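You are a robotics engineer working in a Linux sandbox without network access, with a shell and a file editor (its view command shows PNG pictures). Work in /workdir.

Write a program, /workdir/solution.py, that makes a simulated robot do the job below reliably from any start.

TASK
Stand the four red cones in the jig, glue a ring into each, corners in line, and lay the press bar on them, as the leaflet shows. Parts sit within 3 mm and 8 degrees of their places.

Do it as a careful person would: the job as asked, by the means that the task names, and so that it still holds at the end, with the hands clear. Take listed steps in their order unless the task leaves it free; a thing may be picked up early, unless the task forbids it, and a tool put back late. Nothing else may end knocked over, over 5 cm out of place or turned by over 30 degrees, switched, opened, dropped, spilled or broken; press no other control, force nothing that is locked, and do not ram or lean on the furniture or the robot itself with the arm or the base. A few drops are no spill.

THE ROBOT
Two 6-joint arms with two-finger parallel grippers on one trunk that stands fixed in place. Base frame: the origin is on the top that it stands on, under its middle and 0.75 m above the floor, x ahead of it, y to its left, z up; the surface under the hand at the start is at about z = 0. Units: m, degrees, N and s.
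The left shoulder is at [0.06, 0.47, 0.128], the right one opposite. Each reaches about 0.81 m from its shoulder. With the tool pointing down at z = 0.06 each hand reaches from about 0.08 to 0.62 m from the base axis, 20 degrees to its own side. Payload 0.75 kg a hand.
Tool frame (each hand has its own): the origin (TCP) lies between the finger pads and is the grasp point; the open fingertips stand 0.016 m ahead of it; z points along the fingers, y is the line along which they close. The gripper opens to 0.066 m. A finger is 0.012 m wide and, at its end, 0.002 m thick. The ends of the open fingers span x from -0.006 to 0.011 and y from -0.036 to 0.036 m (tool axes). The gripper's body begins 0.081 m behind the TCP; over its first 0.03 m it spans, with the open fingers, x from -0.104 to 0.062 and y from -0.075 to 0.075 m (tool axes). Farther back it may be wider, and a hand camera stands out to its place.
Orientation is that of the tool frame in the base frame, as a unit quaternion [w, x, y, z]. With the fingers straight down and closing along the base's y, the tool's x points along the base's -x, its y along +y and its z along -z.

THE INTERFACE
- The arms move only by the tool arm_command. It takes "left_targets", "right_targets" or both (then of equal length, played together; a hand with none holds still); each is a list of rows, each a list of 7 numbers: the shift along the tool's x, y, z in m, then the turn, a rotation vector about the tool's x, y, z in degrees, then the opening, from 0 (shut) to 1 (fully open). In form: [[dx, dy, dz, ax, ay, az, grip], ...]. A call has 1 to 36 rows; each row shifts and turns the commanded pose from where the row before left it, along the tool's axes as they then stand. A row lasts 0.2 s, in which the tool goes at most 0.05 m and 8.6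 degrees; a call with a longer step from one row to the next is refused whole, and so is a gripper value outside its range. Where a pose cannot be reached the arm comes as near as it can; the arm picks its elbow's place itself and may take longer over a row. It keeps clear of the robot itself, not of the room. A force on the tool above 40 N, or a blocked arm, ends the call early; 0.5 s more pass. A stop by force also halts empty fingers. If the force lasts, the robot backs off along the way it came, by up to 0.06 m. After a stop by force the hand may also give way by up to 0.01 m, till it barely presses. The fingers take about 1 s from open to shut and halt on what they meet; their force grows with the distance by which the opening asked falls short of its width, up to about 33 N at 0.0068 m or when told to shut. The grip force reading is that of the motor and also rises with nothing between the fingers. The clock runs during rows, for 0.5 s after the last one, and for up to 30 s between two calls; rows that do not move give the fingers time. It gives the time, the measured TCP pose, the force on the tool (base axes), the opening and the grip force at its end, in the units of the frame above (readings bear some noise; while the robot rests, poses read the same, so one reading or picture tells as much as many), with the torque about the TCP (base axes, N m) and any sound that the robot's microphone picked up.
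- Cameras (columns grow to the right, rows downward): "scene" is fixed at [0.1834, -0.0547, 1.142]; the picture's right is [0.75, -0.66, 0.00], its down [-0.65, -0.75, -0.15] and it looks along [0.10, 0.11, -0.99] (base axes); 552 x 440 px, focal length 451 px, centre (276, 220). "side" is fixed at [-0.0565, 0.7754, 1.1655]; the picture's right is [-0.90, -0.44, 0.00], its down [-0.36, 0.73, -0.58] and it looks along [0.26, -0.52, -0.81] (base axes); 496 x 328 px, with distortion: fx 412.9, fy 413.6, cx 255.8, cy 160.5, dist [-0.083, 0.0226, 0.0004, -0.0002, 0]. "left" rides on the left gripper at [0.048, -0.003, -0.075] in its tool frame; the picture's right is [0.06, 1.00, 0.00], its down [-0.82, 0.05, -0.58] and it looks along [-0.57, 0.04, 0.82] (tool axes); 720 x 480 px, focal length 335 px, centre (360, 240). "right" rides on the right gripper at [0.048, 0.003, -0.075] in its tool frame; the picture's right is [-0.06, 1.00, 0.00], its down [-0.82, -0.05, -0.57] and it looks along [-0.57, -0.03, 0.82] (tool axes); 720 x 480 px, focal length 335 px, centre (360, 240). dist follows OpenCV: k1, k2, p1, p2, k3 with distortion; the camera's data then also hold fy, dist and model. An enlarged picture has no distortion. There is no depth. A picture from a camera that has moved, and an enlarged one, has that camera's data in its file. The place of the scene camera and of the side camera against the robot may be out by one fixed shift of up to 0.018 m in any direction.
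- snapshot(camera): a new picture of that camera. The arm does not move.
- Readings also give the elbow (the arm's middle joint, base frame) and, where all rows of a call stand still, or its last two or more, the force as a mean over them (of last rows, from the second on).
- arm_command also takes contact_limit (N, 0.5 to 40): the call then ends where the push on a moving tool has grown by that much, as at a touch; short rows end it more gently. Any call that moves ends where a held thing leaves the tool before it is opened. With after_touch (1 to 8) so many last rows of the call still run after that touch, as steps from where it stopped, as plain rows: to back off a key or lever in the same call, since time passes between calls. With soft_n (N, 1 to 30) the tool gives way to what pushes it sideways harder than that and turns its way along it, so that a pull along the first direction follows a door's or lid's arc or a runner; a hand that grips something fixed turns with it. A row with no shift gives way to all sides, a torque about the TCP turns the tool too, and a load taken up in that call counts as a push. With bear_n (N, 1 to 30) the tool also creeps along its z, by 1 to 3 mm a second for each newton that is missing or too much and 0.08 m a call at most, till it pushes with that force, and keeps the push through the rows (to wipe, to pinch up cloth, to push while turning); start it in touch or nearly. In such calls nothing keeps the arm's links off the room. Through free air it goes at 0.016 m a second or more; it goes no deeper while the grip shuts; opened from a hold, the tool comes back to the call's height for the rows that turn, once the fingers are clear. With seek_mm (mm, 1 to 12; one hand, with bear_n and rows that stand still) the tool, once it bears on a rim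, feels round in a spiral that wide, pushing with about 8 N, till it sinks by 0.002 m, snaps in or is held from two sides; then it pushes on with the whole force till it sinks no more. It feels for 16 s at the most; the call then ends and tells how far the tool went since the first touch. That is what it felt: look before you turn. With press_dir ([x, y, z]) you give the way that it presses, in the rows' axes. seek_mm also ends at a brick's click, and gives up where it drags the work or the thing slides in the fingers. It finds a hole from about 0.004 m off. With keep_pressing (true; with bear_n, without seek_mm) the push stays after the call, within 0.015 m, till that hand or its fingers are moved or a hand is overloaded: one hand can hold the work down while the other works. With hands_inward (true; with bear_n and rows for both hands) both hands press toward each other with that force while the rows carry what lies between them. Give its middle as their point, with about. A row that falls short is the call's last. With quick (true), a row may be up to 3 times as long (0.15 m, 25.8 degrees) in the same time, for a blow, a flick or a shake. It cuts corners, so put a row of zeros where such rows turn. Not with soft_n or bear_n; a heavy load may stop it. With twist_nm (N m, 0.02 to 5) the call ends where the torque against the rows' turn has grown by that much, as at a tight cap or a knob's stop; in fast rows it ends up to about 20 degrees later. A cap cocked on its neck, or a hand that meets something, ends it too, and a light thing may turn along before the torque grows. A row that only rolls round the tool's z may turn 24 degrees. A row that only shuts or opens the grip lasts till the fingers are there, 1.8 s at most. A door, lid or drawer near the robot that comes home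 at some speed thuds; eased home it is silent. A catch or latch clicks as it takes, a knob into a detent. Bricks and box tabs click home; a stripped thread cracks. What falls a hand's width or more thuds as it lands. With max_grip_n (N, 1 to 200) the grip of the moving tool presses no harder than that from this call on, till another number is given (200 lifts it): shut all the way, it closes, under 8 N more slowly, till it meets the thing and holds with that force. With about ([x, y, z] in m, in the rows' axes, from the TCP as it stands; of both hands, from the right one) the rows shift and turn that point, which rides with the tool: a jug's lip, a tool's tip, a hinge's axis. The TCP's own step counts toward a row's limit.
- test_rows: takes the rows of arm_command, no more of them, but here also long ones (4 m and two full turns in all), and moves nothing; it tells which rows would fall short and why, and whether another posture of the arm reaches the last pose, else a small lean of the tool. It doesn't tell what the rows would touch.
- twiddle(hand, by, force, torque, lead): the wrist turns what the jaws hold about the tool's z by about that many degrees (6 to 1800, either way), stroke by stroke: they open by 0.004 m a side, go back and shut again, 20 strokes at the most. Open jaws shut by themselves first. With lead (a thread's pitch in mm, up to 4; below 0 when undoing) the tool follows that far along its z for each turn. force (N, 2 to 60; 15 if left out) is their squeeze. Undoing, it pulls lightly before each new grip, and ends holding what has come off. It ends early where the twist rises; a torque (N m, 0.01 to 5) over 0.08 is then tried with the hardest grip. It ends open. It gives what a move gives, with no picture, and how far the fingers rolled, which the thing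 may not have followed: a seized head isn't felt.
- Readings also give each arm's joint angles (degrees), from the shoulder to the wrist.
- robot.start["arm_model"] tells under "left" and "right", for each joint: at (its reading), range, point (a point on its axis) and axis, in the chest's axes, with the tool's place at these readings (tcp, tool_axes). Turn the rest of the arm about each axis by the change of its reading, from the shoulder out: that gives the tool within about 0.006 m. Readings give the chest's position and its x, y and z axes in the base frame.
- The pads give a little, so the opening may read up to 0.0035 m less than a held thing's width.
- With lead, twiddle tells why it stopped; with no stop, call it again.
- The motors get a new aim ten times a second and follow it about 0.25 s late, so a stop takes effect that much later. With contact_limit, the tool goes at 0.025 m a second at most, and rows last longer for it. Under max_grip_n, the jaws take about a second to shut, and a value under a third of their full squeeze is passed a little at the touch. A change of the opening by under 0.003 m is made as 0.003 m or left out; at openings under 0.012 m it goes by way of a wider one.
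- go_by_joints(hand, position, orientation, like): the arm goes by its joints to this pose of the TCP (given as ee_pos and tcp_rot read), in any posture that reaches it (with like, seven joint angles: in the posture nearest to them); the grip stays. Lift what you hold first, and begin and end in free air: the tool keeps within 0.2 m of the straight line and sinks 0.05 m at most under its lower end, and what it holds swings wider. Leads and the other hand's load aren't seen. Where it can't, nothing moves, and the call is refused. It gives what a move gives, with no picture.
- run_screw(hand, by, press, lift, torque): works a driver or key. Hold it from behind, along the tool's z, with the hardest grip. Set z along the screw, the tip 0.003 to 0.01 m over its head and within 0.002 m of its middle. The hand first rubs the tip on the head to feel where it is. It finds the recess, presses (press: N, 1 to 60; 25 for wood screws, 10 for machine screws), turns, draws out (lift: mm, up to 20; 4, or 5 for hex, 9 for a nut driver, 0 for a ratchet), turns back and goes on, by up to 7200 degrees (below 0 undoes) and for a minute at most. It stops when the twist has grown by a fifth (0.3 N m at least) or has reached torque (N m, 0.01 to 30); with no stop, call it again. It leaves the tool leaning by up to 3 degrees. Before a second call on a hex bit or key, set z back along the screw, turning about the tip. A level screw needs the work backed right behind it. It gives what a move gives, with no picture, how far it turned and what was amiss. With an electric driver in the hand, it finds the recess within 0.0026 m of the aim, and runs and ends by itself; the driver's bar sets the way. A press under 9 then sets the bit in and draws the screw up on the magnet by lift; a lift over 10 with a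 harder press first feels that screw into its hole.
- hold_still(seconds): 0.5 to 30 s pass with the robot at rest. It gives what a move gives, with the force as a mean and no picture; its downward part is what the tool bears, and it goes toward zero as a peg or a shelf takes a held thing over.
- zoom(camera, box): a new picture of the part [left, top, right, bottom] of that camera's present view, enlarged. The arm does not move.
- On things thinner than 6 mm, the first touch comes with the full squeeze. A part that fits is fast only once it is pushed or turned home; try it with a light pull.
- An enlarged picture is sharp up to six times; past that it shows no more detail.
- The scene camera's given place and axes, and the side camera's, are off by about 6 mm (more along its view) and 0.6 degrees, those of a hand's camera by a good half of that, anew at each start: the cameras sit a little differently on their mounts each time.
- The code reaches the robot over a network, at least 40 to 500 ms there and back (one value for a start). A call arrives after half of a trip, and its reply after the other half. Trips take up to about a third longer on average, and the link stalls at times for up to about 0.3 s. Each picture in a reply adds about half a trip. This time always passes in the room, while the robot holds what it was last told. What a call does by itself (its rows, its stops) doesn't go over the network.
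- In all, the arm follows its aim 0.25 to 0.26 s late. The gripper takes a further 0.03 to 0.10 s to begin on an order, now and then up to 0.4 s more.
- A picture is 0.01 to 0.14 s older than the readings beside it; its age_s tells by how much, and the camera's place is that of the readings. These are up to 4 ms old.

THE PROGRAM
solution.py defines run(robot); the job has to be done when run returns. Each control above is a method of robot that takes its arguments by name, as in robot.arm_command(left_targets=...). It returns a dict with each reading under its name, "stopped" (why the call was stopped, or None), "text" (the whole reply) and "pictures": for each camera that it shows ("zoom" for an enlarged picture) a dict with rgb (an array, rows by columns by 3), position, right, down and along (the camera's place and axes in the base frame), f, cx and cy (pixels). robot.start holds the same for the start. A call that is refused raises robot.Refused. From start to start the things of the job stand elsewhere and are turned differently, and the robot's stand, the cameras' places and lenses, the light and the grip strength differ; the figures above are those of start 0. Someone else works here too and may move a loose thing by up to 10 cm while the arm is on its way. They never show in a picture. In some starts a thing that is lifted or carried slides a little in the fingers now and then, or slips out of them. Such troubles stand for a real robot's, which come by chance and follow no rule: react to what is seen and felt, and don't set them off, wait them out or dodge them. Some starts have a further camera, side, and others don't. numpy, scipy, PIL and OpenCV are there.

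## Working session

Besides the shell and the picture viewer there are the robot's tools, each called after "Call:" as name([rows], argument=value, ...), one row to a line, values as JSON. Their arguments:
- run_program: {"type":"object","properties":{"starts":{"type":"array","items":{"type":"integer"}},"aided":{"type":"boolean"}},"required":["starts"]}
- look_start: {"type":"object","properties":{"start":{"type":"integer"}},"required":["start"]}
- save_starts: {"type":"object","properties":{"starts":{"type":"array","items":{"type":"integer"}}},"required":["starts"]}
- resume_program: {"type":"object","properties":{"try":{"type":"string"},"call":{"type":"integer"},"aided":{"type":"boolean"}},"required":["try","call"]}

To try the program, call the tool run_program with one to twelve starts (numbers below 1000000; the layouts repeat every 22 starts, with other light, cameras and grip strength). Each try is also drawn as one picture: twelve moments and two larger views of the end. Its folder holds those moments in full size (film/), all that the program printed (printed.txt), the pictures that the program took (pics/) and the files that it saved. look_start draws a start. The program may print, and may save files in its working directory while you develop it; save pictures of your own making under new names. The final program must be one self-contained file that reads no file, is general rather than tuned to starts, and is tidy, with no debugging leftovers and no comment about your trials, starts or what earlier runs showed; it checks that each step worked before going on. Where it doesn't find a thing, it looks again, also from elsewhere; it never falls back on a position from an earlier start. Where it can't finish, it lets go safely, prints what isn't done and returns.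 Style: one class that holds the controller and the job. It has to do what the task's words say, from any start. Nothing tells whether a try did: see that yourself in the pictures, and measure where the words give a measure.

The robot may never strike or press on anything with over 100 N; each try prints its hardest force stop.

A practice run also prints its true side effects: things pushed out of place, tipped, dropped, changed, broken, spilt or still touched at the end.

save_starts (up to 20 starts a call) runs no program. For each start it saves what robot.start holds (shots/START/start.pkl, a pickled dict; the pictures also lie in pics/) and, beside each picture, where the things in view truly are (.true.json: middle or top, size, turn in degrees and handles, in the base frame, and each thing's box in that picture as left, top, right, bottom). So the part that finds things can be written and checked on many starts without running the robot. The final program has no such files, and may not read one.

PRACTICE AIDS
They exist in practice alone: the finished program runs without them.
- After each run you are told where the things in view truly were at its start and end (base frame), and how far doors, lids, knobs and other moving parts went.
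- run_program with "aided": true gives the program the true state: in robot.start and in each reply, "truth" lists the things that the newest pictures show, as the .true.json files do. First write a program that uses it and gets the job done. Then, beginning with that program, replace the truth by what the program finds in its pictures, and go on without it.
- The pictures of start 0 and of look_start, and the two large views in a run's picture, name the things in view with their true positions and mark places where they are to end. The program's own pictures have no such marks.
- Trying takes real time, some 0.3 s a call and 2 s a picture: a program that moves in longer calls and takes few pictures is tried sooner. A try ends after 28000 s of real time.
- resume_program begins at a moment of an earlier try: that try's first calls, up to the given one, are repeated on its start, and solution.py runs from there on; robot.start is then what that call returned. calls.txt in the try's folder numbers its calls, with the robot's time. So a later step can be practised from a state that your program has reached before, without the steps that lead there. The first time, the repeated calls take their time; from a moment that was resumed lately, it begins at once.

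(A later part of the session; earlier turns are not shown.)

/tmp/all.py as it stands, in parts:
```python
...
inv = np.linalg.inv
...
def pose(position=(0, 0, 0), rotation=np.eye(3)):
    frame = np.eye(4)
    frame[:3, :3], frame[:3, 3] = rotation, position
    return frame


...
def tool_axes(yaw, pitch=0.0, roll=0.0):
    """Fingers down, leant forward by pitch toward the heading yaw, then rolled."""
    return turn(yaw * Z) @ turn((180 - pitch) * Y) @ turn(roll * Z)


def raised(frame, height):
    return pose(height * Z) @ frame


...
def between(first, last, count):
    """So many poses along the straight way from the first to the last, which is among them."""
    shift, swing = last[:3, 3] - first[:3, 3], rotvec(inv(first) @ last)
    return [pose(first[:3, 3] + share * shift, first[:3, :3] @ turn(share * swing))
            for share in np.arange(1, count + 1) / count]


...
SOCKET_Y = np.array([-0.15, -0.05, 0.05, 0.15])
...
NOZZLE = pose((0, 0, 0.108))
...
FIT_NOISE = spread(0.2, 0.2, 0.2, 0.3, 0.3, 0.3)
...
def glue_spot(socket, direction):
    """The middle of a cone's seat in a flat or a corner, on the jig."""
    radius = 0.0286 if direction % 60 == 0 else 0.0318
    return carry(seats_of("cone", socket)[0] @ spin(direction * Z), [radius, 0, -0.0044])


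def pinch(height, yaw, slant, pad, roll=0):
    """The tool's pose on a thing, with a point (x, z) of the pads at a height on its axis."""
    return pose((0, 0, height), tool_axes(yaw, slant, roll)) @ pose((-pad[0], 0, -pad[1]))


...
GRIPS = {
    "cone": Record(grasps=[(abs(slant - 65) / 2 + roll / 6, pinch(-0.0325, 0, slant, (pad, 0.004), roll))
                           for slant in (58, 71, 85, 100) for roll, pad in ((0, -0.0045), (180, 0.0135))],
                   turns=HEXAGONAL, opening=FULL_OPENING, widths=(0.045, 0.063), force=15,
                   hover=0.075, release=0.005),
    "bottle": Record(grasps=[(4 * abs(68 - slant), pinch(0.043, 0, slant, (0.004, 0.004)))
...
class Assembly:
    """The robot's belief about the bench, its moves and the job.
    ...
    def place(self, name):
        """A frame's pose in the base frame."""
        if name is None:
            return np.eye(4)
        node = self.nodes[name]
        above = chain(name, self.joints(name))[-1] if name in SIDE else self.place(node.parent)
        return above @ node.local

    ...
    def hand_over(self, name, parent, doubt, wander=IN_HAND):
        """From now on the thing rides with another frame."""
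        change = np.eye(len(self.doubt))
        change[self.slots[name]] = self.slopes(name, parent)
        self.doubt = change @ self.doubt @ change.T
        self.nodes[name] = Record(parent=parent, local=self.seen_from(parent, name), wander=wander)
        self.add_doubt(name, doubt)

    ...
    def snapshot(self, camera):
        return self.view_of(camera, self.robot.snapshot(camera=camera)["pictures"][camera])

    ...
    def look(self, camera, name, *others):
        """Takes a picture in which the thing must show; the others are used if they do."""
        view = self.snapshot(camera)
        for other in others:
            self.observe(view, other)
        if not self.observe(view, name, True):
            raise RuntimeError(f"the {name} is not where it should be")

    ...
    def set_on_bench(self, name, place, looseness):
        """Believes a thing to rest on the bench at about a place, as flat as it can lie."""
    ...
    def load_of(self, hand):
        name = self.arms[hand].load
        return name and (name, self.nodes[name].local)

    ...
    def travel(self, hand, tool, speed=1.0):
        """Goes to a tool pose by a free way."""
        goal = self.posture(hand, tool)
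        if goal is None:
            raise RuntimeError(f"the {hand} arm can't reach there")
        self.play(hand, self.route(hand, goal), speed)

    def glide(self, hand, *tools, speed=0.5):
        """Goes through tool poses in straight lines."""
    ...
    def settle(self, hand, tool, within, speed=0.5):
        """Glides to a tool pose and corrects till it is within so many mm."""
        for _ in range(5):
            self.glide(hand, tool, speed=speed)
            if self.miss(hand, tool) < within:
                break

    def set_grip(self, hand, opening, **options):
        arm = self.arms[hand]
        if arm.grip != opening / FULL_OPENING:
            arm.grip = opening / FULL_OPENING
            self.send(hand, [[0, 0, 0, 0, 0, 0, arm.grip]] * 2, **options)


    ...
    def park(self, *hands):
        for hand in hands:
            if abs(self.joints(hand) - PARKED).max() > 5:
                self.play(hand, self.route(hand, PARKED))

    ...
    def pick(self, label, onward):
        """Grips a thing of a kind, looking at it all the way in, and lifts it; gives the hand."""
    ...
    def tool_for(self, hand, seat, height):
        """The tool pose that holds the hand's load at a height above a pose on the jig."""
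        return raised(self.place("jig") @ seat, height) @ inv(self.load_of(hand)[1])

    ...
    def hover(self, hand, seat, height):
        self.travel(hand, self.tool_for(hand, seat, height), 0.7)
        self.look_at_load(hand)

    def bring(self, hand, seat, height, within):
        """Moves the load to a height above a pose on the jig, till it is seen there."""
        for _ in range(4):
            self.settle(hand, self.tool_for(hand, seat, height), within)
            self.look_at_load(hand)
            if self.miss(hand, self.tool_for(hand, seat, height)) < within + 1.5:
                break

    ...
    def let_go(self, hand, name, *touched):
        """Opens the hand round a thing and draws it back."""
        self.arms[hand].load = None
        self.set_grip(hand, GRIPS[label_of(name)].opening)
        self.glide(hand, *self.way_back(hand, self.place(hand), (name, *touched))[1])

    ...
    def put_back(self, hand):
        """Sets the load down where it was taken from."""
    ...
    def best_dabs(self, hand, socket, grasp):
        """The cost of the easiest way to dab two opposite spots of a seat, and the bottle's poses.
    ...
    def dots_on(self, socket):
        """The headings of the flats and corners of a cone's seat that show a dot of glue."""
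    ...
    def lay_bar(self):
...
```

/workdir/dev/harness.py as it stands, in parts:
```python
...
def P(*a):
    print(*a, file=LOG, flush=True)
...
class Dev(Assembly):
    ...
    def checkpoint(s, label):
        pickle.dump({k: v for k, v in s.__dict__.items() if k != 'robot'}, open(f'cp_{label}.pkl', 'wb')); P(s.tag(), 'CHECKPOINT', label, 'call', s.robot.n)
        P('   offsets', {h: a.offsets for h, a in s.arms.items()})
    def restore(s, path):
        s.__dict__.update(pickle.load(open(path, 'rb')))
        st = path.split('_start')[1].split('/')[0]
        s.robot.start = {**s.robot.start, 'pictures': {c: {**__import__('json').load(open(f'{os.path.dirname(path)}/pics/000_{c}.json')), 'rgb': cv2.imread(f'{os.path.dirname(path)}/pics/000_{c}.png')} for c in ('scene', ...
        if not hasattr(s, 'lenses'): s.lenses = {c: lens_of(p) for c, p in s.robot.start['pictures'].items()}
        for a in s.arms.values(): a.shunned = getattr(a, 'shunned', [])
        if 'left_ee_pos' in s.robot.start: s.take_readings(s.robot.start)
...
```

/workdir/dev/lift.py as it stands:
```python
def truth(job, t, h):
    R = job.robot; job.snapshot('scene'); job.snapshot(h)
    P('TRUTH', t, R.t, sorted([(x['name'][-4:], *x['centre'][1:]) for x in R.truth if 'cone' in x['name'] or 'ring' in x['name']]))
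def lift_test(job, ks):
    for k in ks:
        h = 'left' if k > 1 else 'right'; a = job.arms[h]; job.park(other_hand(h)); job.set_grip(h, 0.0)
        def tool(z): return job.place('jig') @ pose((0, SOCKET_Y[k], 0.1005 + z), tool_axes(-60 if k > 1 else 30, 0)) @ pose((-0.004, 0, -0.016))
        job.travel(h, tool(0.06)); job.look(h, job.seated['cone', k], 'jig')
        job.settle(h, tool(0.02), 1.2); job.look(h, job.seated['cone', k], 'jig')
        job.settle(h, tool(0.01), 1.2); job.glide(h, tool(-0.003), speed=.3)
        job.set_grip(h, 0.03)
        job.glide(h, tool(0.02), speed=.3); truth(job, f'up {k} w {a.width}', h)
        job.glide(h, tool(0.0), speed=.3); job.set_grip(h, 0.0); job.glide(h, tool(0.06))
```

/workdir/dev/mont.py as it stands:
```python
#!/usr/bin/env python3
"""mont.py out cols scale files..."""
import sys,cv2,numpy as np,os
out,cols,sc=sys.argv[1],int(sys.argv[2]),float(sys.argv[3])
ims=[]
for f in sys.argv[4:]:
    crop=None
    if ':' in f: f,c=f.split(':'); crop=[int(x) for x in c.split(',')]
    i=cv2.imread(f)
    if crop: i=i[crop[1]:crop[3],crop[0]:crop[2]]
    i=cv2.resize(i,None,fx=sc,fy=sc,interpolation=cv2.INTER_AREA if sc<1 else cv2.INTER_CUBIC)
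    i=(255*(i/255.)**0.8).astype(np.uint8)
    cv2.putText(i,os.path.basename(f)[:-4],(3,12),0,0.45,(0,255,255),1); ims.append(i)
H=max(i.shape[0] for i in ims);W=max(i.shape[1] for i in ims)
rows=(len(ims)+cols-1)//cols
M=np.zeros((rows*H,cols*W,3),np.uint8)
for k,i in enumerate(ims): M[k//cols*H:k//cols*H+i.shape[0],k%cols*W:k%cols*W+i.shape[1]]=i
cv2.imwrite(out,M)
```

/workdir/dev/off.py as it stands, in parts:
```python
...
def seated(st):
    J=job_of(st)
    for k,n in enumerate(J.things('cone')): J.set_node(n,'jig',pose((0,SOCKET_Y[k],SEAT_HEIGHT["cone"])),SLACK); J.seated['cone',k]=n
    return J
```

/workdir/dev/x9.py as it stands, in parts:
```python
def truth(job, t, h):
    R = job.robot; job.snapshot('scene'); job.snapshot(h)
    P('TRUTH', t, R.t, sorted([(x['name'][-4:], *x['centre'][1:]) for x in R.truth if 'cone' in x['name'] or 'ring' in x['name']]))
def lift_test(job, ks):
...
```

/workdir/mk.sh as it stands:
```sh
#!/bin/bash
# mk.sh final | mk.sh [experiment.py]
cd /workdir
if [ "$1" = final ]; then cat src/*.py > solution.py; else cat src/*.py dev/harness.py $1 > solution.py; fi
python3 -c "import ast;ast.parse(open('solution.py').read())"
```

Call:
resume_program(try="024_start12", call=384, aided=true)

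```text
start 12: the program ran to its end; ended at 876 s after 185 calls; force stops 0; side effects: gel glue is still touched; picture: runs/031_start12/film.png
truly, at the start (base frame, m): red cone middle [0.22, 0.234, 0.018], turned 95.0 degrees; cream ring middle [0.082, -0.233, 0.008], turned -175.0 degrees; red cone middle [0.22, 0.346, 0.018], turned 86.0 degrees; cream ring middle [0.213, -0.491, 0.008], turned 170.0 degrees; red cone middle [0.35, 0.236, 0.018], turned 84.0 degrees; cream ring middle [0.322, -0.376, 0.008], turned 120.0 degrees; red cone middle [0.35, 0.344, 0.018], turned 93.0 degrees; cream ring middle [0.433, -0.465, 0.008], turned 38.0 degrees; press bar middle [0.348, -0.058, 0.024], turned -91.0 degrees; brown roof middle [0.273, 0.706, 0.05], turned -60.0 degrees; gel glue bottle middle [0.476, -0.293, 0.054], turned -106.0 degrees; grey battlement middle [0.178, 0.725, 0.029], turned -90.0 degrees
truly, at the end (base frame, m): red cone middle [0.233, -0.03, 0.067], turned -30.0 degrees; cream ring middle [0.234, -0.23, 0.109], turned -150.0 degrees; red cone middle [0.233, -0.13, 0.067], turned -30.0 degrees; cream ring middle [0.233, -0.13, 0.109], turned -90.0 degrees; red cone middle [0.233, 0.07, 0.067], turned 90.0 degrees; cream ring middle [0.233, -0.03, 0.109], turned -150.0 degrees; red cone middle [0.233, -0.23, 0.067], turned 30.0 degrees; cream ring middle [0.233, 0.07, 0.109], turned 150.0 degrees; press bar middle [0.348, -0.058, 0.024], turned -91.0 degrees; gel glue bottle middle [0.277, -0.47, 0.399], turned -176.0 degrees; leaflet middle [0.556, -0.011, 0.133], turned -85.0 degrees
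```

```bash
cd /workdir && grep -E "TRUTH|Trace|Error|GLUED|^IN|dots|grip " runs/031_start12/log.txt | cut -c1-300; ls runs/031_start12/*scene.jpg | tail
```

```text
[9 560s] grip right 0 {'max_grip_n': 14} 0.0215 11.6
[13 570s] grip left 0.0 {} 0.0 0.1
[21 586s] grip left 0.03 {} 0.0013 0.1
TRUTH out 3 w 0.0013 588.3 [('cone', -0.23, 0.067), ('cone', -0.13, 0.067), ('cone', -0.03, 0.067), ('cone', 0.07, 0.067), ('ring', -0.23, 0.109), ('ring', -0.13, 0.109), ('ring', -0.03, 0.109), ('ring', 0.069, 0.154)]
GLUED 658.7
[79 668s]  dots 3 [30, 90, 150, 270]
IN 675.7
TRUTH pressed 3 706.2 [('cone', -0.23, 0.067), ('cone', -0.13, 0.067), ('cone', -0.03, 0.067), ('cone', 0.07, 0.067), ('ring', -0.23, 0.109), ('ring', -0.13, 0.109), ('ring', -0.03, 0.109), ('ring', 0.069, 0.109)]
TRUTH up 3 w 0.0059 707.9 [('cone', -0.23, 0.067), ('cone', -0.13, 0.067), ('cone', -0.03, 0.067), ('cone', 0.07, 0.067), ('ring', -0.23, 0.109), ('ring', -0.13, 0.109), ('ring', -0.03, 0.109), ('ring', 0.072, 0.12)]
[92 710s] grip left 0.0 {} 0.0 7.2
[108 732s] grip left 0.03 {} 0.0036 0.0
TRUTH out 2 w 0.0038 733.7 [('cone', -0.23, 0.067), ('cone', -0.13, 0.067), ('cone', -0.03, 0.067), ('cone', 0.07, 0.067), ('ring', -0.23, 0.109), ('ring', -0.13, 0.109), ('ring', -0.031, 0.157), ('ring', 0.07, 0.109)]
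GLUED 771.9
[132 781s]  dots 2 [90, 150, 270]
IN 789.3
TRUTH pressed 2 819.9 [('cone', -0.23, 0.067), ('cone', -0.13, 0.067), ('cone', -0.03, 0.068), ('cone', 0.07, 0.067), ('ring', -0.23, 0.109), ('ring', -0.13, 0.109), ('ring', -0.029, 0.109), ('ring', 0.07, 0.109)]
TRUTH up 2 w 0.0063 821.5 [('cone', -0.23, 0.067), ('cone', -0.13, 0.067), ('cone', -0.03, 0.067), ('cone', 0.07, 0.067), ('ring', -0.23, 0.109), ('ring', -0.13, 0.109), ('ring', -0.029, 0.122), ('ring', 0.07, 0.109)]
[145 824s] grip left 0.0 {} 0.0 4.1
[158 844s] grip left 0.03 {} 0.0021 0.1
TRUTH up 3 w 0.0021 845.0 [('cone', -0.23, 0.067), ('cone', -0.13, 0.067), ('cone', -0.03, 0.067), ('cone', 0.07, 0.067), ('ring', -0.23, 0.109), ('ring', -0.13, 0.109), ('ring', -0.03, 0.109), ('ring', 0.07, 0.124)]
[163 848s] grip left 0.0 {} 0.0 24.1
[179 870s] grip left 0.03 {} 0.0032 0.1
TRUTH up 2 w 0.0032 870.9 [('cone', -0.23, 0.067), ('cone', -0.13, 0.067), ('cone', -0.03, 0.067), ('cone', 0.07, 0.067), ('ring', -0.23, 0.109), ('ring', -0.13, 0.109), ('ring', -0.029, 0.127), ('ring', 0.07, 0.109)]
[184 874s] grip left 0.0 {} 0.0 21.7
runs/031_start12/o029_scene.jpg
runs/031_start12/o035_scene.jpg
runs/031_start12/o040_scene.jpg
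runs/031_start12/o079_scene.jpg
runs/031_start12/o116_scene.jpg
runs/031_start12/o119_scene.jpg
runs/031_start12/o132_scene.jpg
```

```bash
cd /workdir && cd runs/031_start12 && ls pics/*_left.png | tail -22 | tr '\n' ' '; python3 ../../dev/mont.py /workdir/v/a.png 3 0.8 o040_scene.jpg o079_scene.jpg o132_scene.jpg $(ls pics/*_left.png | tail -16 | sed -n '1p;2p;3p;7p;8p;9p' | sed 's/$/:100,0,652,440/'); cd ../..; ./lg 031_start12 | grep "AT bottle" | cut -c1-100 | sed -n '5,45p' | awk 'NR%3==0'
```

```text
pics/441_left.png pics/444_left.png pics/450_left.png pics/509_left.png pics/516_left.png pics/519_left.png pics/524_left.png pics/530_left.png pics/540_left.png pics/564_left.png pics/571_left.png pics/574_left.png pics/579_left.png pics/585_left.png pics/592_left.png pics/597_left.png pics/603_left.png pics/613_left.png [37 613s] AT bottle [-1.81 31.95 11.58] rot [170.17 -7.06 -53.28] miss 2.2 F [1.0, -7.5, 0.2]
[42 618s] AT bottle [27.54 -0.99 -1.24] rot [170.53 -7.16 -53.27] miss 3.9 F [0.4, 3.0, 2.6]
[45 622s] AT bottle [26.91 14.26 -4.26] rot [170.22 -7.39 -53.65] miss 1.6 F [-0.7, -4.3, 1.5]
[48 626s] AT bottle [15.29 22.94 -2.31] rot [170.38 -7.02 -54.02] miss 3.2 F [0.2, 0.9, 1.9]
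[51 630s] AT bottle [0.42 30.57 -1.62] rot [170.56 -7.37 -53.87] miss 3.2 F [0.4, 0.8, 1.4]
[54 633s] AT bottle [-13.08 22.94 2.41] rot [171.07 -6.77 -53.76] miss 7.6 F [0.6, 1.2, 2.0]
[57 636s] AT bottle [-26.1 14.47 -0.25] rot [170.53 -7.26 -54.1] miss 4.5 F [0.7, 2.5, 2.0]
[60 640s] AT bottle [-25.43 -0.56 0.85] rot [170.59 -7.47 -53.74] miss 5.9 F [0.5, 1.2, 1.9]
[63 643s] AT bottle [-25.21 -15.06 0.66] rot [170.3 -7.2 -53.72] miss 5.2 F [-0.5, 0.4, 2.2]
[66 647s] AT bottle [-13.08 -22.93 0.25] rot [170.78 -6.75 -53.55] miss 5.3 F [-1.0, -0.1, 2.3]
[69 651s] AT bottle [0.26 -29.5 0.89] rot [170.49 -6.86 -54.1] miss 5.6 F [0.4, 0.4, 2.1]
[72 654s] AT bottle [13.25 -21.29 -3.13] rot [170.58 -7.36 -54.] miss 2.1 F [-0.4, 1.1, 2.0]
[75 658s] AT bottle [25.74 -13.96 -3.6] rot [170.33 -7.33 -53.53] miss 1.2 F [-0.5, -1.2, 0.9]
```

View /workdir/v/a.png

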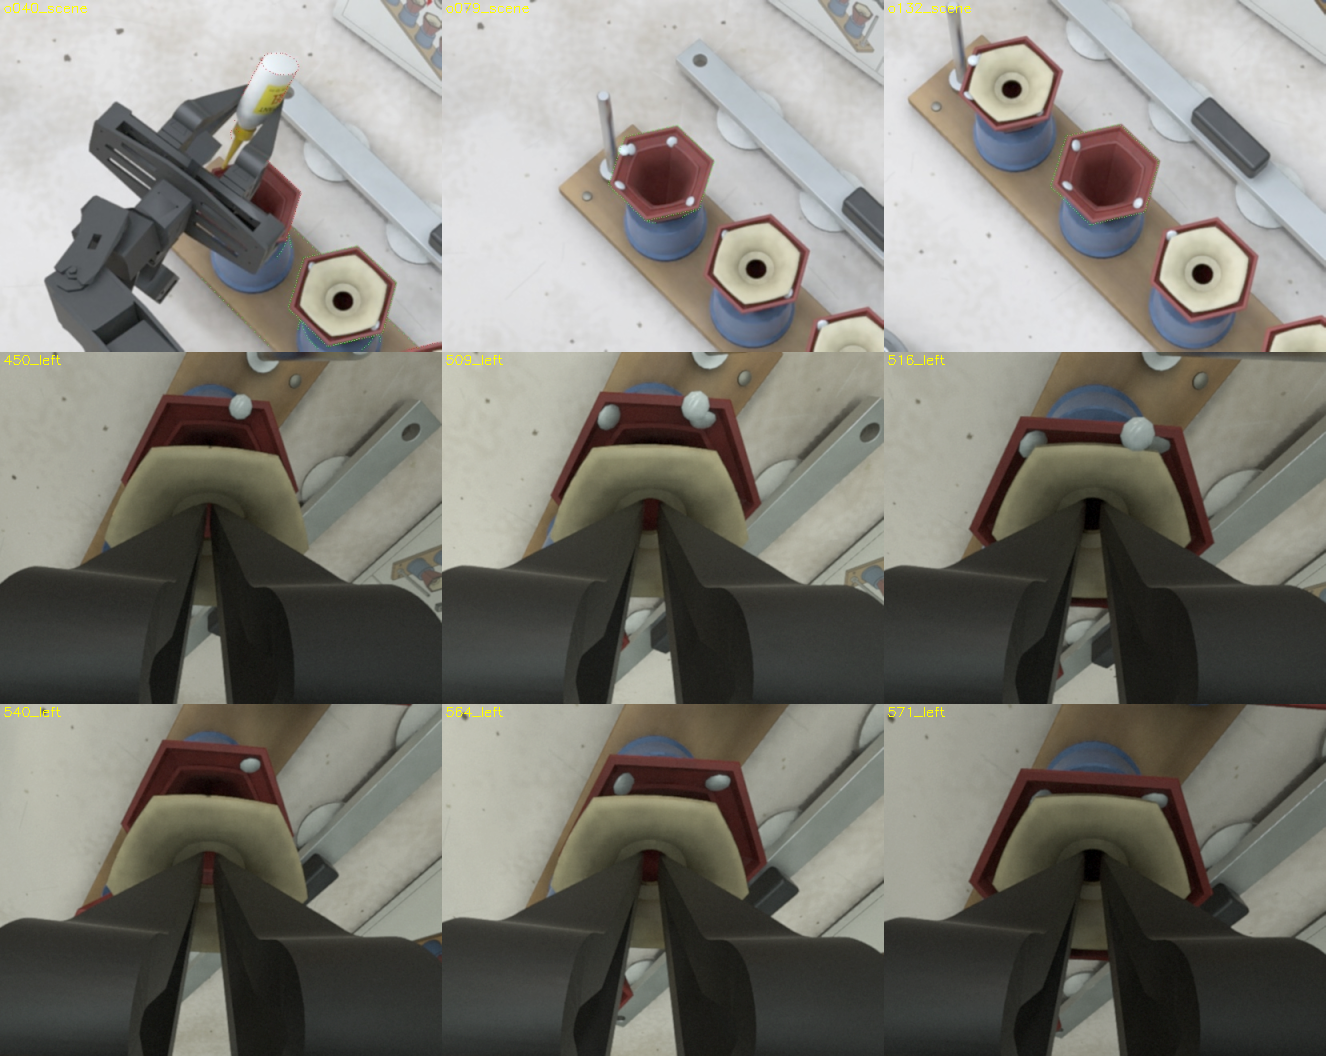

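```bash
cd /workdir && cat dev/lift.py > dev/x9.py; cat >> dev/x9.py <<'E'
def main(job):
    R = job.robot; Dev.survey = lambda s: None
    job.restore('/workdir/runs/024_start12/cp_384_seat_ring.pkl')
    job.glide('right', raised(job.place('right'), .03)); job.park('right')
    job.pick('bottle', lambda h, n, g: job.best_dabs(h, 2, g)[0]); job.park('right')
    h = 'left'; a = job.arms[h]; job.set_grip(h, 0.0)
    k = 2
    def tool(z): return job.place('jig') @ pose((0, SOCKET_Y[k], 0.1005 + z), tool_axes(-60, 0)) @ pose((-0.004, 0, -0.016))
    cone = job.seated['cone', k]
    job.travel(h, tool(0.06)); job.look(h, cone, 'jig')
    job.settle(h, tool(0.02), 1.2); job.look(h, cone, 'jig')
    job.settle(h, tool(0.01), 1.2); job.glide(h, tool(-0.003), speed=.3)
    job.set_grip(h, 0.03); job.glide(h, tool(0.05), speed=.3); truth(job, f'out {k} w {a.width}', h)
    job.park(h); ring = job.nodes.pop(job.seated['ring', k]); name = job.seated.pop(('ring', k))
    r = 'right'; cost, dabs = job.best_dabs(r, k, inv(job.load_of(r)[1])); first = list(dabs.values())[0]
    axes = (first @ NOZZLE)[:3, :3]
    job.hover(r, between(*dabs.values(), 2)[0], 0.035); job.bring(r, first, 0.016, 2)
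    for spot in range(0, 360, 30):
        c = np.array([0, SOCKET_Y[k], 0]); deep = spot % 60 == 0
        dab = pose(c + (glue_spot(k, spot) - c) * [1 - .12 * deep, 1 - .12 * deep, 1], axes) @ inv(NOZZLE)
        job.glide(r, job.tool_for(r, dab, 0.012)); job.glide(r, job.tool_for(r, dab, -0.004 - .004 * deep), speed=.3)
        job.glide(r, job.tool_for(r, dab, 0.012))
    P('GLUED', R.t); job.glide(r, raised(job.place(r), .03)); job.park(r); job.dots_on(k)
    job.travel(h, tool(0.03)); job.snapshot(h); job.settle(h, tool(0.015), 2); job.glide(h, tool(0), speed=.3); P('IN', R.t)
    job.set_grip(h, 0.0); job.glide(h, tool(0.06)); job.nodes[name] = ring; job.seated['ring', k] = name
    job.set_grip(h, .036)
    Dev.set_grip = lambda s, hand, o, **kw: hand == 'left' and Assembly.set_grip(s, hand, o, **kw)
    strain = Assembly.strain; Dev.strain = lambda s, hand, *a: strain(s, hand, *a) if hand == 'left' else np.inf
    job.lay_bar(); P('BAR', R.t); source = a.source
    for _ in range(5): R.hold_still(seconds=30)
    job.hand_over('bar', None, FIT_NOISE); del job.seated['bar', 0]
    job.pick('bar', lambda *a: 0); job.glide(h, raised(job.place(h), .045)); a.source = source
    job.put_back(h); job.park(h)
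    lift_test(job, (2,))
E
./mk.sh dev/x9.py
```

```text
(no output)
```

Call:
resume_program(try="024_start12", call=384, aided=true)

```text
start 12: the program ran to its end; ended at 695 s after 95 calls; force stops 0; side effects: gel glue is still touched; picture: runs/032_start12/film.png
truly, at the start (base frame, m): red cone middle [0.22, 0.234, 0.018], turned 95.0 degrees; cream ring middle [0.082, -0.233, 0.008], turned -175.0 degrees; red cone middle [0.22, 0.346, 0.018], turned 86.0 degrees; cream ring middle [0.213, -0.491, 0.008], turned 170.0 degrees; red cone middle [0.35, 0.236, 0.018], turned 84.0 degrees; cream ring middle [0.322, -0.376, 0.008], turned 120.0 degrees; red cone middle [0.35, 0.344, 0.018], turned 93.0 degrees; cream ring middle [0.433, -0.465, 0.008], turned 38.0 degrees; press bar middle [0.348, -0.058, 0.024], turned -91.0 degrees; brown roof middle [0.273, 0.706, 0.05], turned -60.0 degrees; gel glue bottle middle [0.476, -0.293, 0.054], turned -106.0 degrees; grey battlement middle [0.178, 0.725, 0.029], turned -90.0 degrees
truly, at the end (base frame, m): red cone middle [0.233, -0.03, 0.067], turned -30.0 degrees; cream ring middle [0.234, -0.23, 0.109], turned -150.0 degrees; red cone middle [0.233, -0.13, 0.067], turned -30.0 degrees; cream ring middle [0.233, -0.13, 0.109], turned -90.0 degrees; red cone middle [0.233, 0.07, 0.067], turned 90.0 degrees; cream ring middle [0.233, -0.03, 0.109], turned -149.0 degrees; red cone middle [0.233, -0.23, 0.067], turned 30.0 degrees; cream ring middle [0.233, 0.07, 0.109], turned 151.0 degrees; press bar middle [0.346, -0.053, 0.024], turned -91.0 degrees; gel glue bottle middle [0.281, -0.472, 0.397], turned -153.0 degrees; leaflet middle [0.556, -0.011, 0.133], turned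 -85.0 degrees
e "solution.py", line 1125, in play
    self.send(hand, rows[first:first + 36])
    ~~~~~~~~~^^^^^^^^^^^^^^^^^^^^^^^^^^^^^^
  File "solution.py", line 1100, in send
    raise RuntimeError(f"the {hand} arm was stopped: {reply['stopped'] or 'out of reach'}")
RuntimeError: the left arm was stopped: stopped in row 4 (left hand): the held thing left the tool; the commanded pose is now the measured one
```

```bash
cd /workdir && grep -E "TRUTH|Trace|Error|GLUED|^IN|^BAR|dots|grip " runs/032_start12/log.txt | cut -c1-300; ls runs/032_start12/*scene.jpg | head -8; ls runs/032_start12/pics/*left.png | head -8
```

```text
[11 561s] grip right 0 {'max_grip_n': 14} 0.0217 11.3
[15 572s] grip left 0.0 {} 0.0 0.1
[26 591s] grip left 0.03 {} 0.0029 0.2
TRUTH out 2 w 0.003 592.8 [('cone', -0.23, 0.067), ('cone', -0.13, 0.067), ('cone', -0.03, 0.067), ('cone', 0.07, 0.067), ('ring', -0.23, 0.109), ('ring', -0.13, 0.109), ('ring', -0.031, 0.155), ('ring', 0.07, 0.109)]
GLUED 662.0
[78 671s]  dots 2 [90, 120, 150, 180, 210, 240, 270]
IN 679.7
[84 681s] grip left 0.0 {} 0.0 5.0
[86 684s] grip left 0.036 {} 0.0359 0.0
Traceback (most recent call last):
RuntimeError: the left arm was stopped: stopped in row 4 (left hand): the held thing left the tool; the commanded pose is now the measured one
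runs/032_start12/o034_scene.jpg
runs/032_start12/o039_scene.jpg
runs/032_start12/o078_scene.jpg
runs/032_start12/pics/443_left.png
runs/032_start12/pics/449_left.png
runs/032_start12/pics/455_left.png
runs/032_start12/pics/508_left.png
runs/032_start12/pics/516_left.png
runs/032_start12/pics/519_left.png
runs/032_start12/pics/521_left.png
```

```bash
cd /workdir && ./lg 032_start12 220 | grep -E "^\[(8[6-9]|9[0-9]) " ; grep STOP runs/032_start12/log.txt | cut -c1-600; cd runs/032_start12;  python3 ../../dev/mont.py /workdir/v/a.png 2 0.9 o078_scene.jpg pics/508_left.png pics/519_left.png pics/521_left.png
```

```text
[86 684s] grip left 0.036 {} 0.0359 0.0
[86 684s] == lay_bar []
[86 684s] == fetch ['bar', 0]
[86 684s] == pick ['bar']
[86 684s] grasp left bar [351.77 -54.64 0.05] head -91 slant 28 cpu 0.1
[86 684s] route 38 gap 28 cpu 0.0
[87 687s] l q [-53. 29. 75. -20. 55. 46.] dq [17.1 -10.2 34.6 -20.3 -45.5 57.2] e [0. -0.97 1.07 0.14 -0.66 -0.17] flip [1 0 1 -1 -1 1] mm [-0.7 2.3 3.3] w 35.9
[88 687s] fit left jig sh 0.80 n 90 odd 1 d [-0.3 -0.2 0.1 1.1 -0.4 0.5] local 
[88 687s] fit left bar sh 1.00 n 87 odd 5 d [-0.1 0.2 -0.1 -1.3 -3.3 -1.7] local truth err [3.7 1.82 -0.02] yaw -91.0 tilt 0 
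[89 689s] l q [-55. 35. 72. -21. 52. 46.] dq [-1.5 6.7 -3.1 -0.8 -3.6 0.2] e [0.13 0.19 0.02 0.23 0.45 -0.24] flip [-1 0 -1 0 0 0] mm [0.4 2.3 -2.8] w 35.9
[90 690s] l q [-55. 35. 71. -21. 52. 46.] dq [-0.1 -0.2 -0.1 -0.2 -0.4 0.2] e [0.08 0.17 -0.05 -0.25 0.06 0.08] flip [0 -1 0 0 0 0] mm [0.1 0. -1.2] w 35.9
[91 690s] fit left bar sh 0.99 n 106 odd 1 d [-0. 0.1 0.1 -0.5 -0.9 -0.3] local truth err [3.76 1.48 -0.05] yaw -91.0 tilt 0 
[92 692s] l q [-56. 40. 69. -21. 49. 46.] dq [-1.1 4.4 -2.5 0.1 -2.3 -0.5] e [-0.02 -0.22 0.29 -0.12 -0.07 0.16] flip [0 1 0 0 0 -1] mm [-0.8 0.4 0.7] w 35.9
[93 692s] fit left bar sh 0.83 n 106 odd 2 d [0.1 -0. 0. -0. -0.2 0.9] local truth err [3.71 1.39 -0.03] yaw -91.0 tilt 0 
[95 695s] !! TROUBLE in pick the left arm was stopped: stopped in row 4 (left hand): the held thing left the tool; the commanded pose is now the measured one
[95 695s] !! TROUBLE in fetch the left arm was stopped: stopped in row 4 (left hand): the held thing left the tool; the commanded pose is now the measured one
[95 695s] !! TROUBLE in lay_bar the left arm was stopped: stopped in row 4 (left hand): the held thing left the tool; the commanded pose is now the measured one
[95 695s] END cpu 7.572983691
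   STOP stopped in row 4 (left hand): the held thing left the tool; the commanded pose is now the measured one | time_s: 695.4 / left_ee_pos: [0.3481, -0.0635, 0.0754] / left_tcp_rot: [0.178, 0.7, 0.666, -0.187] / left_wrist_force: [-2.1, 4.9, -0.9] / left_moment: [-0.05, -0.06, 0.03] / left_gripper_width: 0.0 / left_finger_force: 24.4 / left_joint angles: [56.0, 38.6, 0.0, 66.3, 22.1, 52.6, -46.9] / left_elbow: [0.1909, 0.276, 0.3251] / right_ee_pos: [0.2802, -0.4708, 0.3891] / right_tcp_rot: [0.082, 0.004, 0.997, 0.0] / right_wrist_force: [-0.5, 0.6, 0.1] / right_moment: [0.02, -0.05, -0.01]
```

View /workdir/v/a.png

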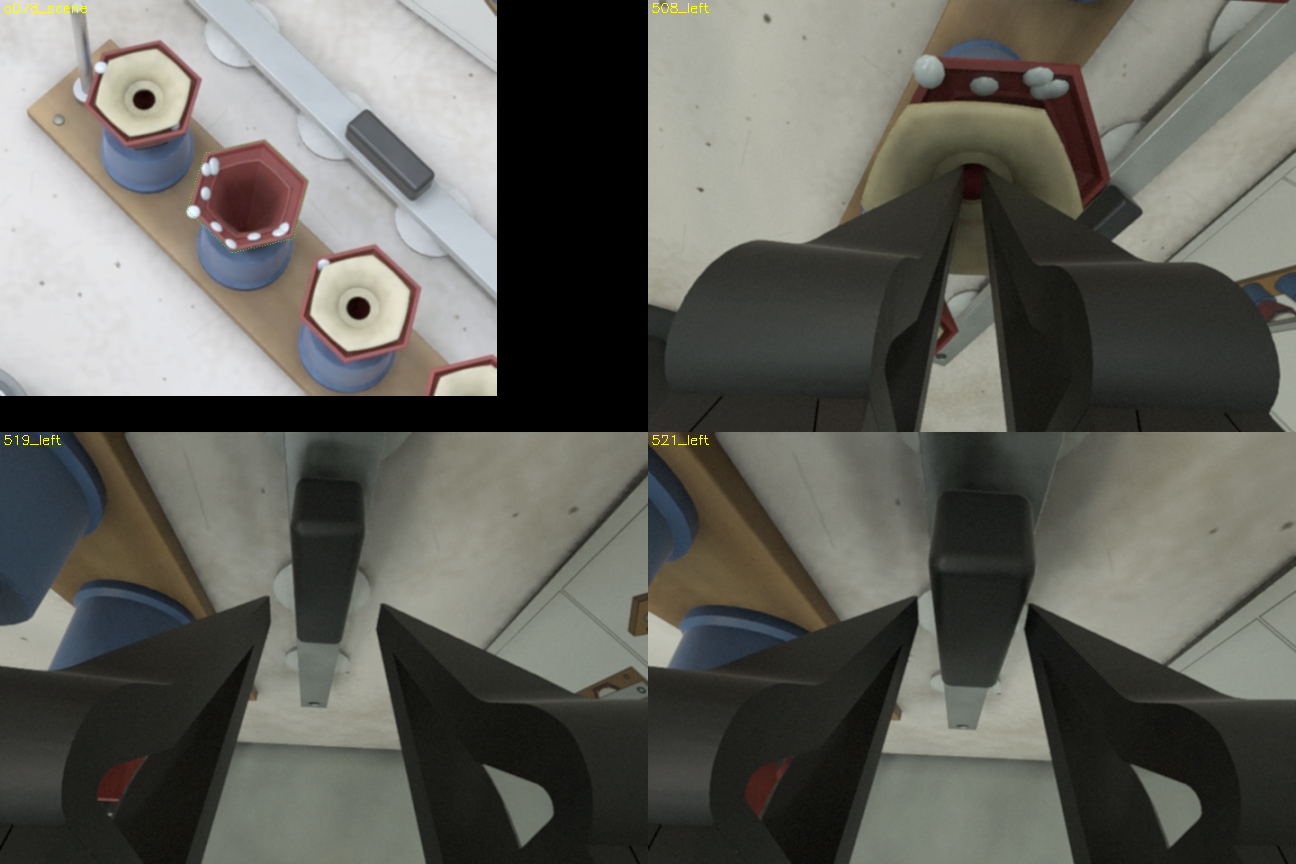

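```bash
cd /workdir && python3 - <<'E'
s=open('dev/x9.py').read()
s=s.replace("""    job.lay_bar(); P('BAR', R.t); source = a.source
""","""    GRIPS['bar'].grasps = [(abs(slant - 15), pinch(0.036, 90, slant, (0.0045, 0.009))) for slant in (0, 8, 16, 28)]
    job.checkpoint('ringin')
    for _ in range(3):
        try: job.lay_bar(); break
        except RuntimeError:
            a.load = None; job.set_on_bench('bar', job.place('jig') @ a.source, 5); job.set_grip(h, .036); job.glide(h, raised(job.place(h), .04))
    P('BAR', R.t); source = a.source
""")
open('dev/x9.py','w').write(s)
E
./mk.sh dev/x9.py
```

```text
(no output)
```

Call:
resume_program(try="024_start12", call=384, aided=true)

```text
start 12: the program ran to its end; ended at 893 s after 140 calls; force stops 1, the hardest at 40 N; side effects: press bar is still touched; gel glue is still touched; picture: runs/033_start12/film.png
truly, at the start (base frame, m): red cone middle [0.22, 0.234, 0.018], turned 95.0 degrees; cream ring middle [0.082, -0.233, 0.008], turned -175.0 degrees; red cone middle [0.22, 0.346, 0.018], turned 86.0 degrees; cream ring middle [0.213, -0.491, 0.008], turned 170.0 degrees; red cone middle [0.35, 0.236, 0.018], turned 84.0 degrees; cream ring middle [0.322, -0.376, 0.008], turned 120.0 degrees; red cone middle [0.35, 0.344, 0.018], turned 93.0 degrees; cream ring middle [0.433, -0.465, 0.008], turned 38.0 degrees; press bar middle [0.348, -0.058, 0.024], turned -91.0 degrees; brown roof middle [0.273, 0.706, 0.05], turned -60.0 degrees; gel glue bottle middle [0.476, -0.293, 0.054], turned -106.0 degrees; grey battlement middle [0.178, 0.725, 0.029], turned -90.0 degrees
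truly, at the end (base frame, m): red cone middle [0.233, -0.03, 0.067], turned -30.0 degrees; cream ring middle [0.232, -0.23, 0.109], turned -150.0 degrees; red cone middle [0.233, -0.13, 0.067], turned -30.0 degrees; cream ring middle [0.234, -0.13, 0.109], turned -90.0 degrees; red cone middle [0.233, 0.07, 0.067], turned 91.0 degrees; cream ring middle [0.233, -0.03, 0.109], turned -150.0 degrees; red cone middle [0.233, -0.23, 0.067], turned 30.0 degrees; cream ring middle [0.233, 0.07, 0.109], turned 151.0 degrees; press bar middle [0.299, -0.09, 0.138], turned -108.0 degrees; gel glue bottle middle [0.279, -0.472, 0.397], turned -159.0 degrees; leaflet middle [0.556, -0.011, 0.133], turned -85.0 degrees
ws[first:first + 36])
    ~~~~~~~~~^^^^^^^^^^^^^^^^^^^^^^^^^^^^^^
  File "solution.py", line 1100, in send
    raise RuntimeError(f"the {hand} arm was stopped: {reply['stopped'] or 'out of reach'}")
RuntimeError: the left arm was stopped: stopped in row 10 (left hand): the force on the tool passed its limit at 40 N (the readings are from after the stop); the commanded pose is now the measured one
```

```bash
cd /workdir && grep -E "TRUTH|Trace|Error|GLUED|^IN|^BAR|dots|TROUBLE in pick" runs/033_start12/log.txt | cut -c1-300; ./lg 033_start12 200 | grep "fit left bar" | cut -c1-130 | head -12
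```

```text
TRUTH out 2 w 0.0011 594.2 [('cone', -0.23, 0.067), ('cone', -0.13, 0.067), ('cone', -0.03, 0.067), ('cone', 0.07, 0.067), ('ring', -0.23, 0.109), ('ring', -0.13, 0.109), ('ring', -0.032, 0.156), ('ring', 0.07, 0.109)]
GLUED 661.9
[77 671s]  dots 2 [90, 120, 150, 180, 210, 240, 270]
IN 679.4
BAR 720.8
Traceback (most recent call last):
RuntimeError: the left arm was stopped: stopped in row 10 (left hand): the force on the tool passed its limit at 40 N (the readings are from after the stop); the commanded pose is now the measured one
[87 687s] fit left bar sh 1.00 n 86 odd 5 d [-0.1 0.2 -0. -1.2 -3.4 -1.7] local truth err [3.74 1.68 -0.02] yaw -91.0 tilt 0 
[90 690s] fit left bar sh 1.00 n 105 odd 1 d [-0. 0.1 0.1 -0.3 -1. -0.3] local truth err [3.83 1.36 -0.05] yaw -91.0 tilt 0 
[92 692s] fit left bar sh 0.85 n 112 odd 1 d [0.1 -0. -0. -0. 0.6 0.7] local truth err [3.77 1.46 -0.02] yaw -91.0 tilt 0 
[95 695s] fit left bar sh 0.78 n 86 odd 1 d [-1.2 0.3 0.1 -0.2 -1.1 0.3] local [-111.9 -111.7 27.1 23.2 0.2 40.7] truth err [3.84 
[97 699s] fit left bar sh 0.81 n 89 odd 0 d [0. -0.1 -0. 0.1 -0. -0.] local [-111.9 -111.8 27.2 23.1 0.3 40.7] truth err [4.11 -0.
[101 703s] fit left bar sh 0.89 n 99 odd 1 d [-0.1 -0.1 -0. 0.1 0.3 0.] local [-111.9 -111.9 27.2 23.4 0.3 40.5] truth err [2.16 0
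[109 710s] fit left bar sh 0.86 n 95 odd 0 d [0.1 -0.1 0. 0.1 -0.2 0.] local [-111.9 -111.9 27.4 23.2 0.4 40.6] truth err [1.8 0.1
[113 714s] fit left bar sh 0.86 n 95 odd 0 d [-0. -0. -0. 0. -0.2 -0.1] local [-111.9 -112. 27.4 23.1 0.5 40.7] truth err [2.05 0.
[119 721s] fit left bar sh 0.77 n 74 odd 2 d [-0.5 0.1 -1.8 -0.9 0.1 2.] local [-0.5 0.1 -1.8 -0.9 -0.1 118.2] truth err [1.63 0.7
[126 878s] fit left bar sh 1.00 n 94 odd 2 d [-0.5 -0.1 0.1 -0.3 -0.7 -0.5] local truth err [2.32 0.63 -0.49] yaw -90.0 tilt 0 
[130 881s] fit left bar sh 0.70 n 78 odd 3 d [0.1 -0. 0.1 -0.6 0.6 1.5] local truth err [2.33 0.66 -0.36] yaw -90.0 tilt 0 
[135 886s] fit left bar sh 0.87 n 118 odd 1 d [-0.2 -0. -0.2 0.5 -0.6 -0.] local truth err [2.33 0.66 -0.37] yaw -90.0 tilt 0 
```

```bash
cd /workdir && ./lg 033_start12 200 | tail -32 | head -18; ls runs/033_start12/cp*
```

```text
 STOP stopped in row 10 (left hand): the force on the tool passed its limit at 40 N (the readings are from after the stop); the commanded pose is now the measured one | time_s: 893.4 / left_ee_pos: [0
[140 893s] !! TROUBLE in put_back the left arm was stopped: stopped in row 10 (left hand): the force on the tool passed its limit at 40 N (the readings are from after the stop); the commanded pose is 
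Traceback (most recent call last):
 File "solution.py", line 1631, in run
 try: main(job)
 ~~~~^^^^^
 File "solution.py", line 1686, in main
 job.put_back(h); job.park(h)
 ~~~~~~~~~~~~^^^
 File "solution.py", line 1623, in f
 try: r = getattr(Assembly, _n)(s, *a, **k)
 ~~~~~~~~~~~~~~~~~~~~~^^^^^^^^^^^^
 File "solution.py", line 1355, in put_back
 self.hover(hand, source, 0.04)
 ~~~~~~~~~~^^^^^^^^^^^^^^^^^^^^
 File "solution.py", line 1310, in hover
 self.travel(hand, self.tool_for(hand, seat, height), 0.7)
 ~~~~~~~~~~~^^^^^^^^^^^^^^^^^^^^^^^^^^^^^^^^^^^^^^^^^^^^^^
runs/033_start12/cp_095_pick.pkl
runs/033_start12/cp_099_fetch.pkl
runs/033_start12/cp_119_lay_bar.pkl
runs/033_start12/cp_138_pick.pkl
runs/033_start12/cp_ringin.pkl
```

```bash
cd /workdir && ./lg 033_start12 220 | grep -E "^\[13[0-9] " | grep -v "fit scene"; grep STOP runs/033_start12/log.txt | cut -c1-500; cat dev/lift.py > dev/x9.py; cat >> dev/x9.py <<'E'
def main(job):
    job.restore('/workdir/runs/033_start12/cp_138_pick.pkl'); h = 'left'; a = job.arms[h]
    job.glide(h, raised(job.place(h), .06)); job.glide(h, pose(.12 * X) @ job.place(h)); job.glide(h, raised(job.place(h), -job.place('bar')[2, 3] + .002))
    job.hand_over('bar', None, FIT_NOISE); job.let_go(h, 'bar', 'bench'); job.park(h)
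    lift_test(job, (2,))
E
./mk.sh dev/x9.py
```

```text
[130 881s] fit left bar sh 0.70 n 78 odd 3 d [0.1 -0. 0.1 -0.6 0.6 1.5] local truth err [2.33 0.66 -0.36] yaw -90.0 tilt 0 
[131 883s] l q [-70. 36. 50. -5. 78. 19.] dq [-0.3 1.7 2.8 0. -4.8 -0.3] e [0.27 0.07 -0.75 -0.07 0.2 -0.12] flip [-1 0 1 0 -1 0] mm [2.9 -0.8 3.8] w 35.7
[132 884s] l q [-71. 36. 51. -5. 78. 19.] dq [-0.3 -0.1 0.7 0.1 -0.2 0.1] e [-0.07 0.16 0.24 0.07 -0.24 -0.12] flip [0 0 0 0 0 1] mm [-0.4 -0.3 -2.9] w 35.7
[133 885s] l q [-71. 36. 51. -5. 78. 19.] dq [0.1 -0.2 -0.2 -0.1 0.2 0.1] e [-0.08 0.01 0.35 0.17 -0.14 -0.07] flip [1 -1 -1 0 1 0] mm [-0.4 0.5 -2.2] w 35.7
[134 886s] l q [-71. 36. 51. -5. 78. 19.] dq [0.1 -0. -0.3 -0.2 0.1 0.1] e [-0.03 0.04 -0.04 -0.11 0.24 0.12] flip [0 0 0 -1 0 0] mm [-0.9 0.4 -0.4] w 35.7
[135 886s] fit left bar sh 0.87 n 118 odd 1 d [-0.2 -0. -0.2 0.5 -0.6 -0.] local truth err [2.33 0.66 -0.37] yaw -90.0 tilt 0 
[137 888s] l q [-71. 38. 43. -5. 85. 19.] dq [-0. 1.2 -7.8 0.1 6.6 -0.6] e [0.06 0.76 0.07 -0.23 -0.31 0.06] flip [0 1 0 1 0 -1] mm [0.4 -1.6 -7.8] w 21.9
[137 888s] AT bar [0.03 -1.45 22.29] rot [0.11 0.33 0.05] miss 8.4 F [-3.1, 6.9, -11.5]
[138 888s] fit left bar sh 0.90 n 94 odd 4 d [3.6 -0.4 0. -0.4 1.5 0.1] local [-116.8 -117.1 20.4 14.9 0.8 43.5] truth err [3.09 0. -0.2] yaw -90.0 tilt 4 
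[138 888s] CHECKPOINT 138_pick call 138
[139 891s] l q [-71. 47. 19. -5. 99. 17.] dq [0. 6.9 -21.7 -0. 14.8 -1.4] e [-0.49 2.42 -1.78 0.14 0. -0.45] flip [0 0 0 0 0 0] mm [-2.2 -7.2 -14.6] w 21.7
[139 891s] AT bar [-2.74 -6.82 52.72] rot [4.33 0.1 0.03] miss 17.0 F [-3.0, -0.2, -20.8]
[139 891s] == put_back ['left']
[139 891s] route 31 gap 20 cpu 0.1
   STOP stopped in row 10 (left hand): the force on the tool passed its limit at 40 N (the readings are from after the stop); the commanded pose is now the measured one | time_s: 893.4 / left_ee_pos: [0.2993, -0.0892, 0.164] / left_tcp_rot: [0.106, 0.758, 0.623, -0.162] / left_wrist_force: [-5.8, 11.7, -4.6] / left_moment: [-0.06, 0.06, -0.35] / left_gripper_width: 0.0239 / left_finger_force: 30.7 / left_joint angles: [61.7, 46.4, 0.0, 32.7, 15.8, 85.2, -38.6] / left_elbow: [0.1821, 0.2431, 0.29
```

Call:
resume_program(try="033_start12", call=522, aided=true)

```text
start 12: the program ran to its end; ended at 889 s after 0 calls; force stops 0; side effects: press bar is still touched; gel glue is still touched; picture: runs/034_start12/film.png
truly, at the start (base frame, m): red cone middle [0.22, 0.234, 0.018], turned 95.0 degrees; cream ring middle [0.082, -0.233, 0.008], turned -175.0 degrees; red cone middle [0.22, 0.346, 0.018], turned 86.0 degrees; cream ring middle [0.213, -0.491, 0.008], turned 170.0 degrees; red cone middle [0.35, 0.236, 0.018], turned 84.0 degrees; cream ring middle [0.322, -0.376, 0.008], turned 120.0 degrees; red cone middle [0.35, 0.344, 0.018], turned 93.0 degrees; cream ring middle [0.433, -0.465, 0.008], turned 38.0 degrees; press bar middle [0.348, -0.058, 0.024], turned -91.0 degrees; brown roof middle [0.273, 0.706, 0.05], turned -60.0 degrees; gel glue bottle middle [0.476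, -0.293, 0.054], turned -106.0 degrees; grey battlement middle [0.178, 0.725, 0.029], turned -90.0 degrees
truly, at the end (base frame, m): red cone middle [0.233, -0.03, 0.067], turned -30.0 degrees; cream ring middle [0.234, -0.23, 0.109], turned -150.0 degrees; red cone middle [0.233, -0.13, 0.067], turned -30.0 degrees; cream ring middle [0.233, -0.13, 0.109], turned -90.0 degrees; red cone middle [0.233, 0.07, 0.067], turned 90.0 degrees; cream ring middle [0.233, -0.03, 0.109], turned -150.0 degrees; red cone middle [0.233, -0.23, 0.067], turned 30.0 degrees; cream ring middle [0.233, 0.07, 0.109], turned 150.0 degrees; press bar middle [0.232, -0.078, 0.174], turned -90.0 degrees; gel glue bottle middle [0.28, -0.473, 0.397], turned -159.0 degrees; leaflet middle [0.556, -0.011, 0.133], turned -85.0 degrees
 job.glide(h, raised(job.place(h), -job.place('bar')[2, 3] + .002))
    ~~~~~~~~~^^^^^^^^^^^^^^^^^^^^^^^^^^^^^^
  File "solution.py", line 1605, in glide
    super().glide(hand, *tools, **kw); L = s.arms[hand].load
    ~~~~~~~~~~~~~^^^^^^^^^^^^^^^^^^^^
  File "solution.py", line 1143, in glide
    raise RuntimeError(f"the {hand} arm can't reach there")
RuntimeError: the left arm can't reach there
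```

```bash
cd /workdir && grep -E "TRUTH|Trace|Error" runs/034_start12/log.txt | cut -c1-300
```

```text
Traceback (most recent call last):
RuntimeError: the left arm can't reach there
```

```bash
cd /workdir && cat dev/lift.py > dev/x9.py; cat >> dev/x9.py <<'E'
def main(job):
    job.restore('/workdir/runs/033_start12/cp_138_pick.pkl'); h = 'left'; a = job.arms[h]
    for _ in range(3): job.glide(h, job.tool_for(h, pose((0, 0, .1165)), .045))
    job.glide(h, job.tool_for(h, pose((0, .03, .1165)), .062))
    job.glide(h, job.tool_for(h, pose((0.12, .08, .1165)), .062)); job.glide(h, job.tool_for(h, pose((0.12, .08, 0)), .002))
    job.hand_over('bar', None, FIT_NOISE); job.let_go(h, 'bar', 'bench'); job.park(h)
    lift_test(job, (2,))
E
./mk.sh dev/x9.py
```

```text
(no output)
```

Call:
resume_program(try="033_start12", call=522, aided=true)

```text
start 12: the program ran to its end; ended at 896 s after 5 calls; force stops 0; side effects: gel glue is still touched; picture: runs/035_start12/film.png
truly, at the start (base frame, m): red cone middle [0.22, 0.234, 0.018], turned 95.0 degrees; cream ring middle [0.082, -0.233, 0.008], turned -175.0 degrees; red cone middle [0.22, 0.346, 0.018], turned 86.0 degrees; cream ring middle [0.213, -0.491, 0.008], turned 170.0 degrees; red cone middle [0.35, 0.236, 0.018], turned 84.0 degrees; cream ring middle [0.322, -0.376, 0.008], turned 120.0 degrees; red cone middle [0.35, 0.344, 0.018], turned 93.0 degrees; cream ring middle [0.433, -0.465, 0.008], turned 38.0 degrees; press bar middle [0.348, -0.058, 0.024], turned -91.0 degrees; brown roof middle [0.273, 0.706, 0.05], turned -60.0 degrees; gel glue bottle middle [0.476, -0.293, 0.054], turned -106.0 degrees; grey battlement middle [0.178, 0.725, 0.029],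 turned -90.0 degrees
truly, at the end (base frame, m): red cone middle [0.233, -0.03, 0.067], turned -29.0 degrees; cream ring middle [0.233, -0.23, 0.109], turned -150.0 degrees; red cone middle [0.233, -0.13, 0.067], turned -28.0 degrees; cream ring middle [0.233, -0.13, 0.109], turned -88.0 degrees; red cone middle [0.233, 0.07, 0.067], turned 90.0 degrees; cream ring middle [0.233, -0.03, 0.109], turned -149.0 degrees; red cone middle [0.233, -0.23, 0.067], turned 30.0 degrees; cream ring middle [0.233, 0.07, 0.109], turned 150.0 degrees; press bar middle [0.312, -0.027, 0.024], turned -89.0 degrees; gel glue bottle middle [0.28, -0.473, 0.397], turned -159.0 degrees; leaflet middle [0.556, -0.011, 0.133], turned -85.0 degrees
e "solution.py", line 1125, in play
    self.send(hand, rows[first:first + 36])
    ~~~~~~~~~^^^^^^^^^^^^^^^^^^^^^^^^^^^^^^
  File "solution.py", line 1100, in send
    raise RuntimeError(f"the {hand} arm was stopped: {reply['stopped'] or 'out of reach'}")
RuntimeError: the left arm was stopped: stopped in row 6 (left hand): the held thing left the tool; the commanded pose is now the measured one
```

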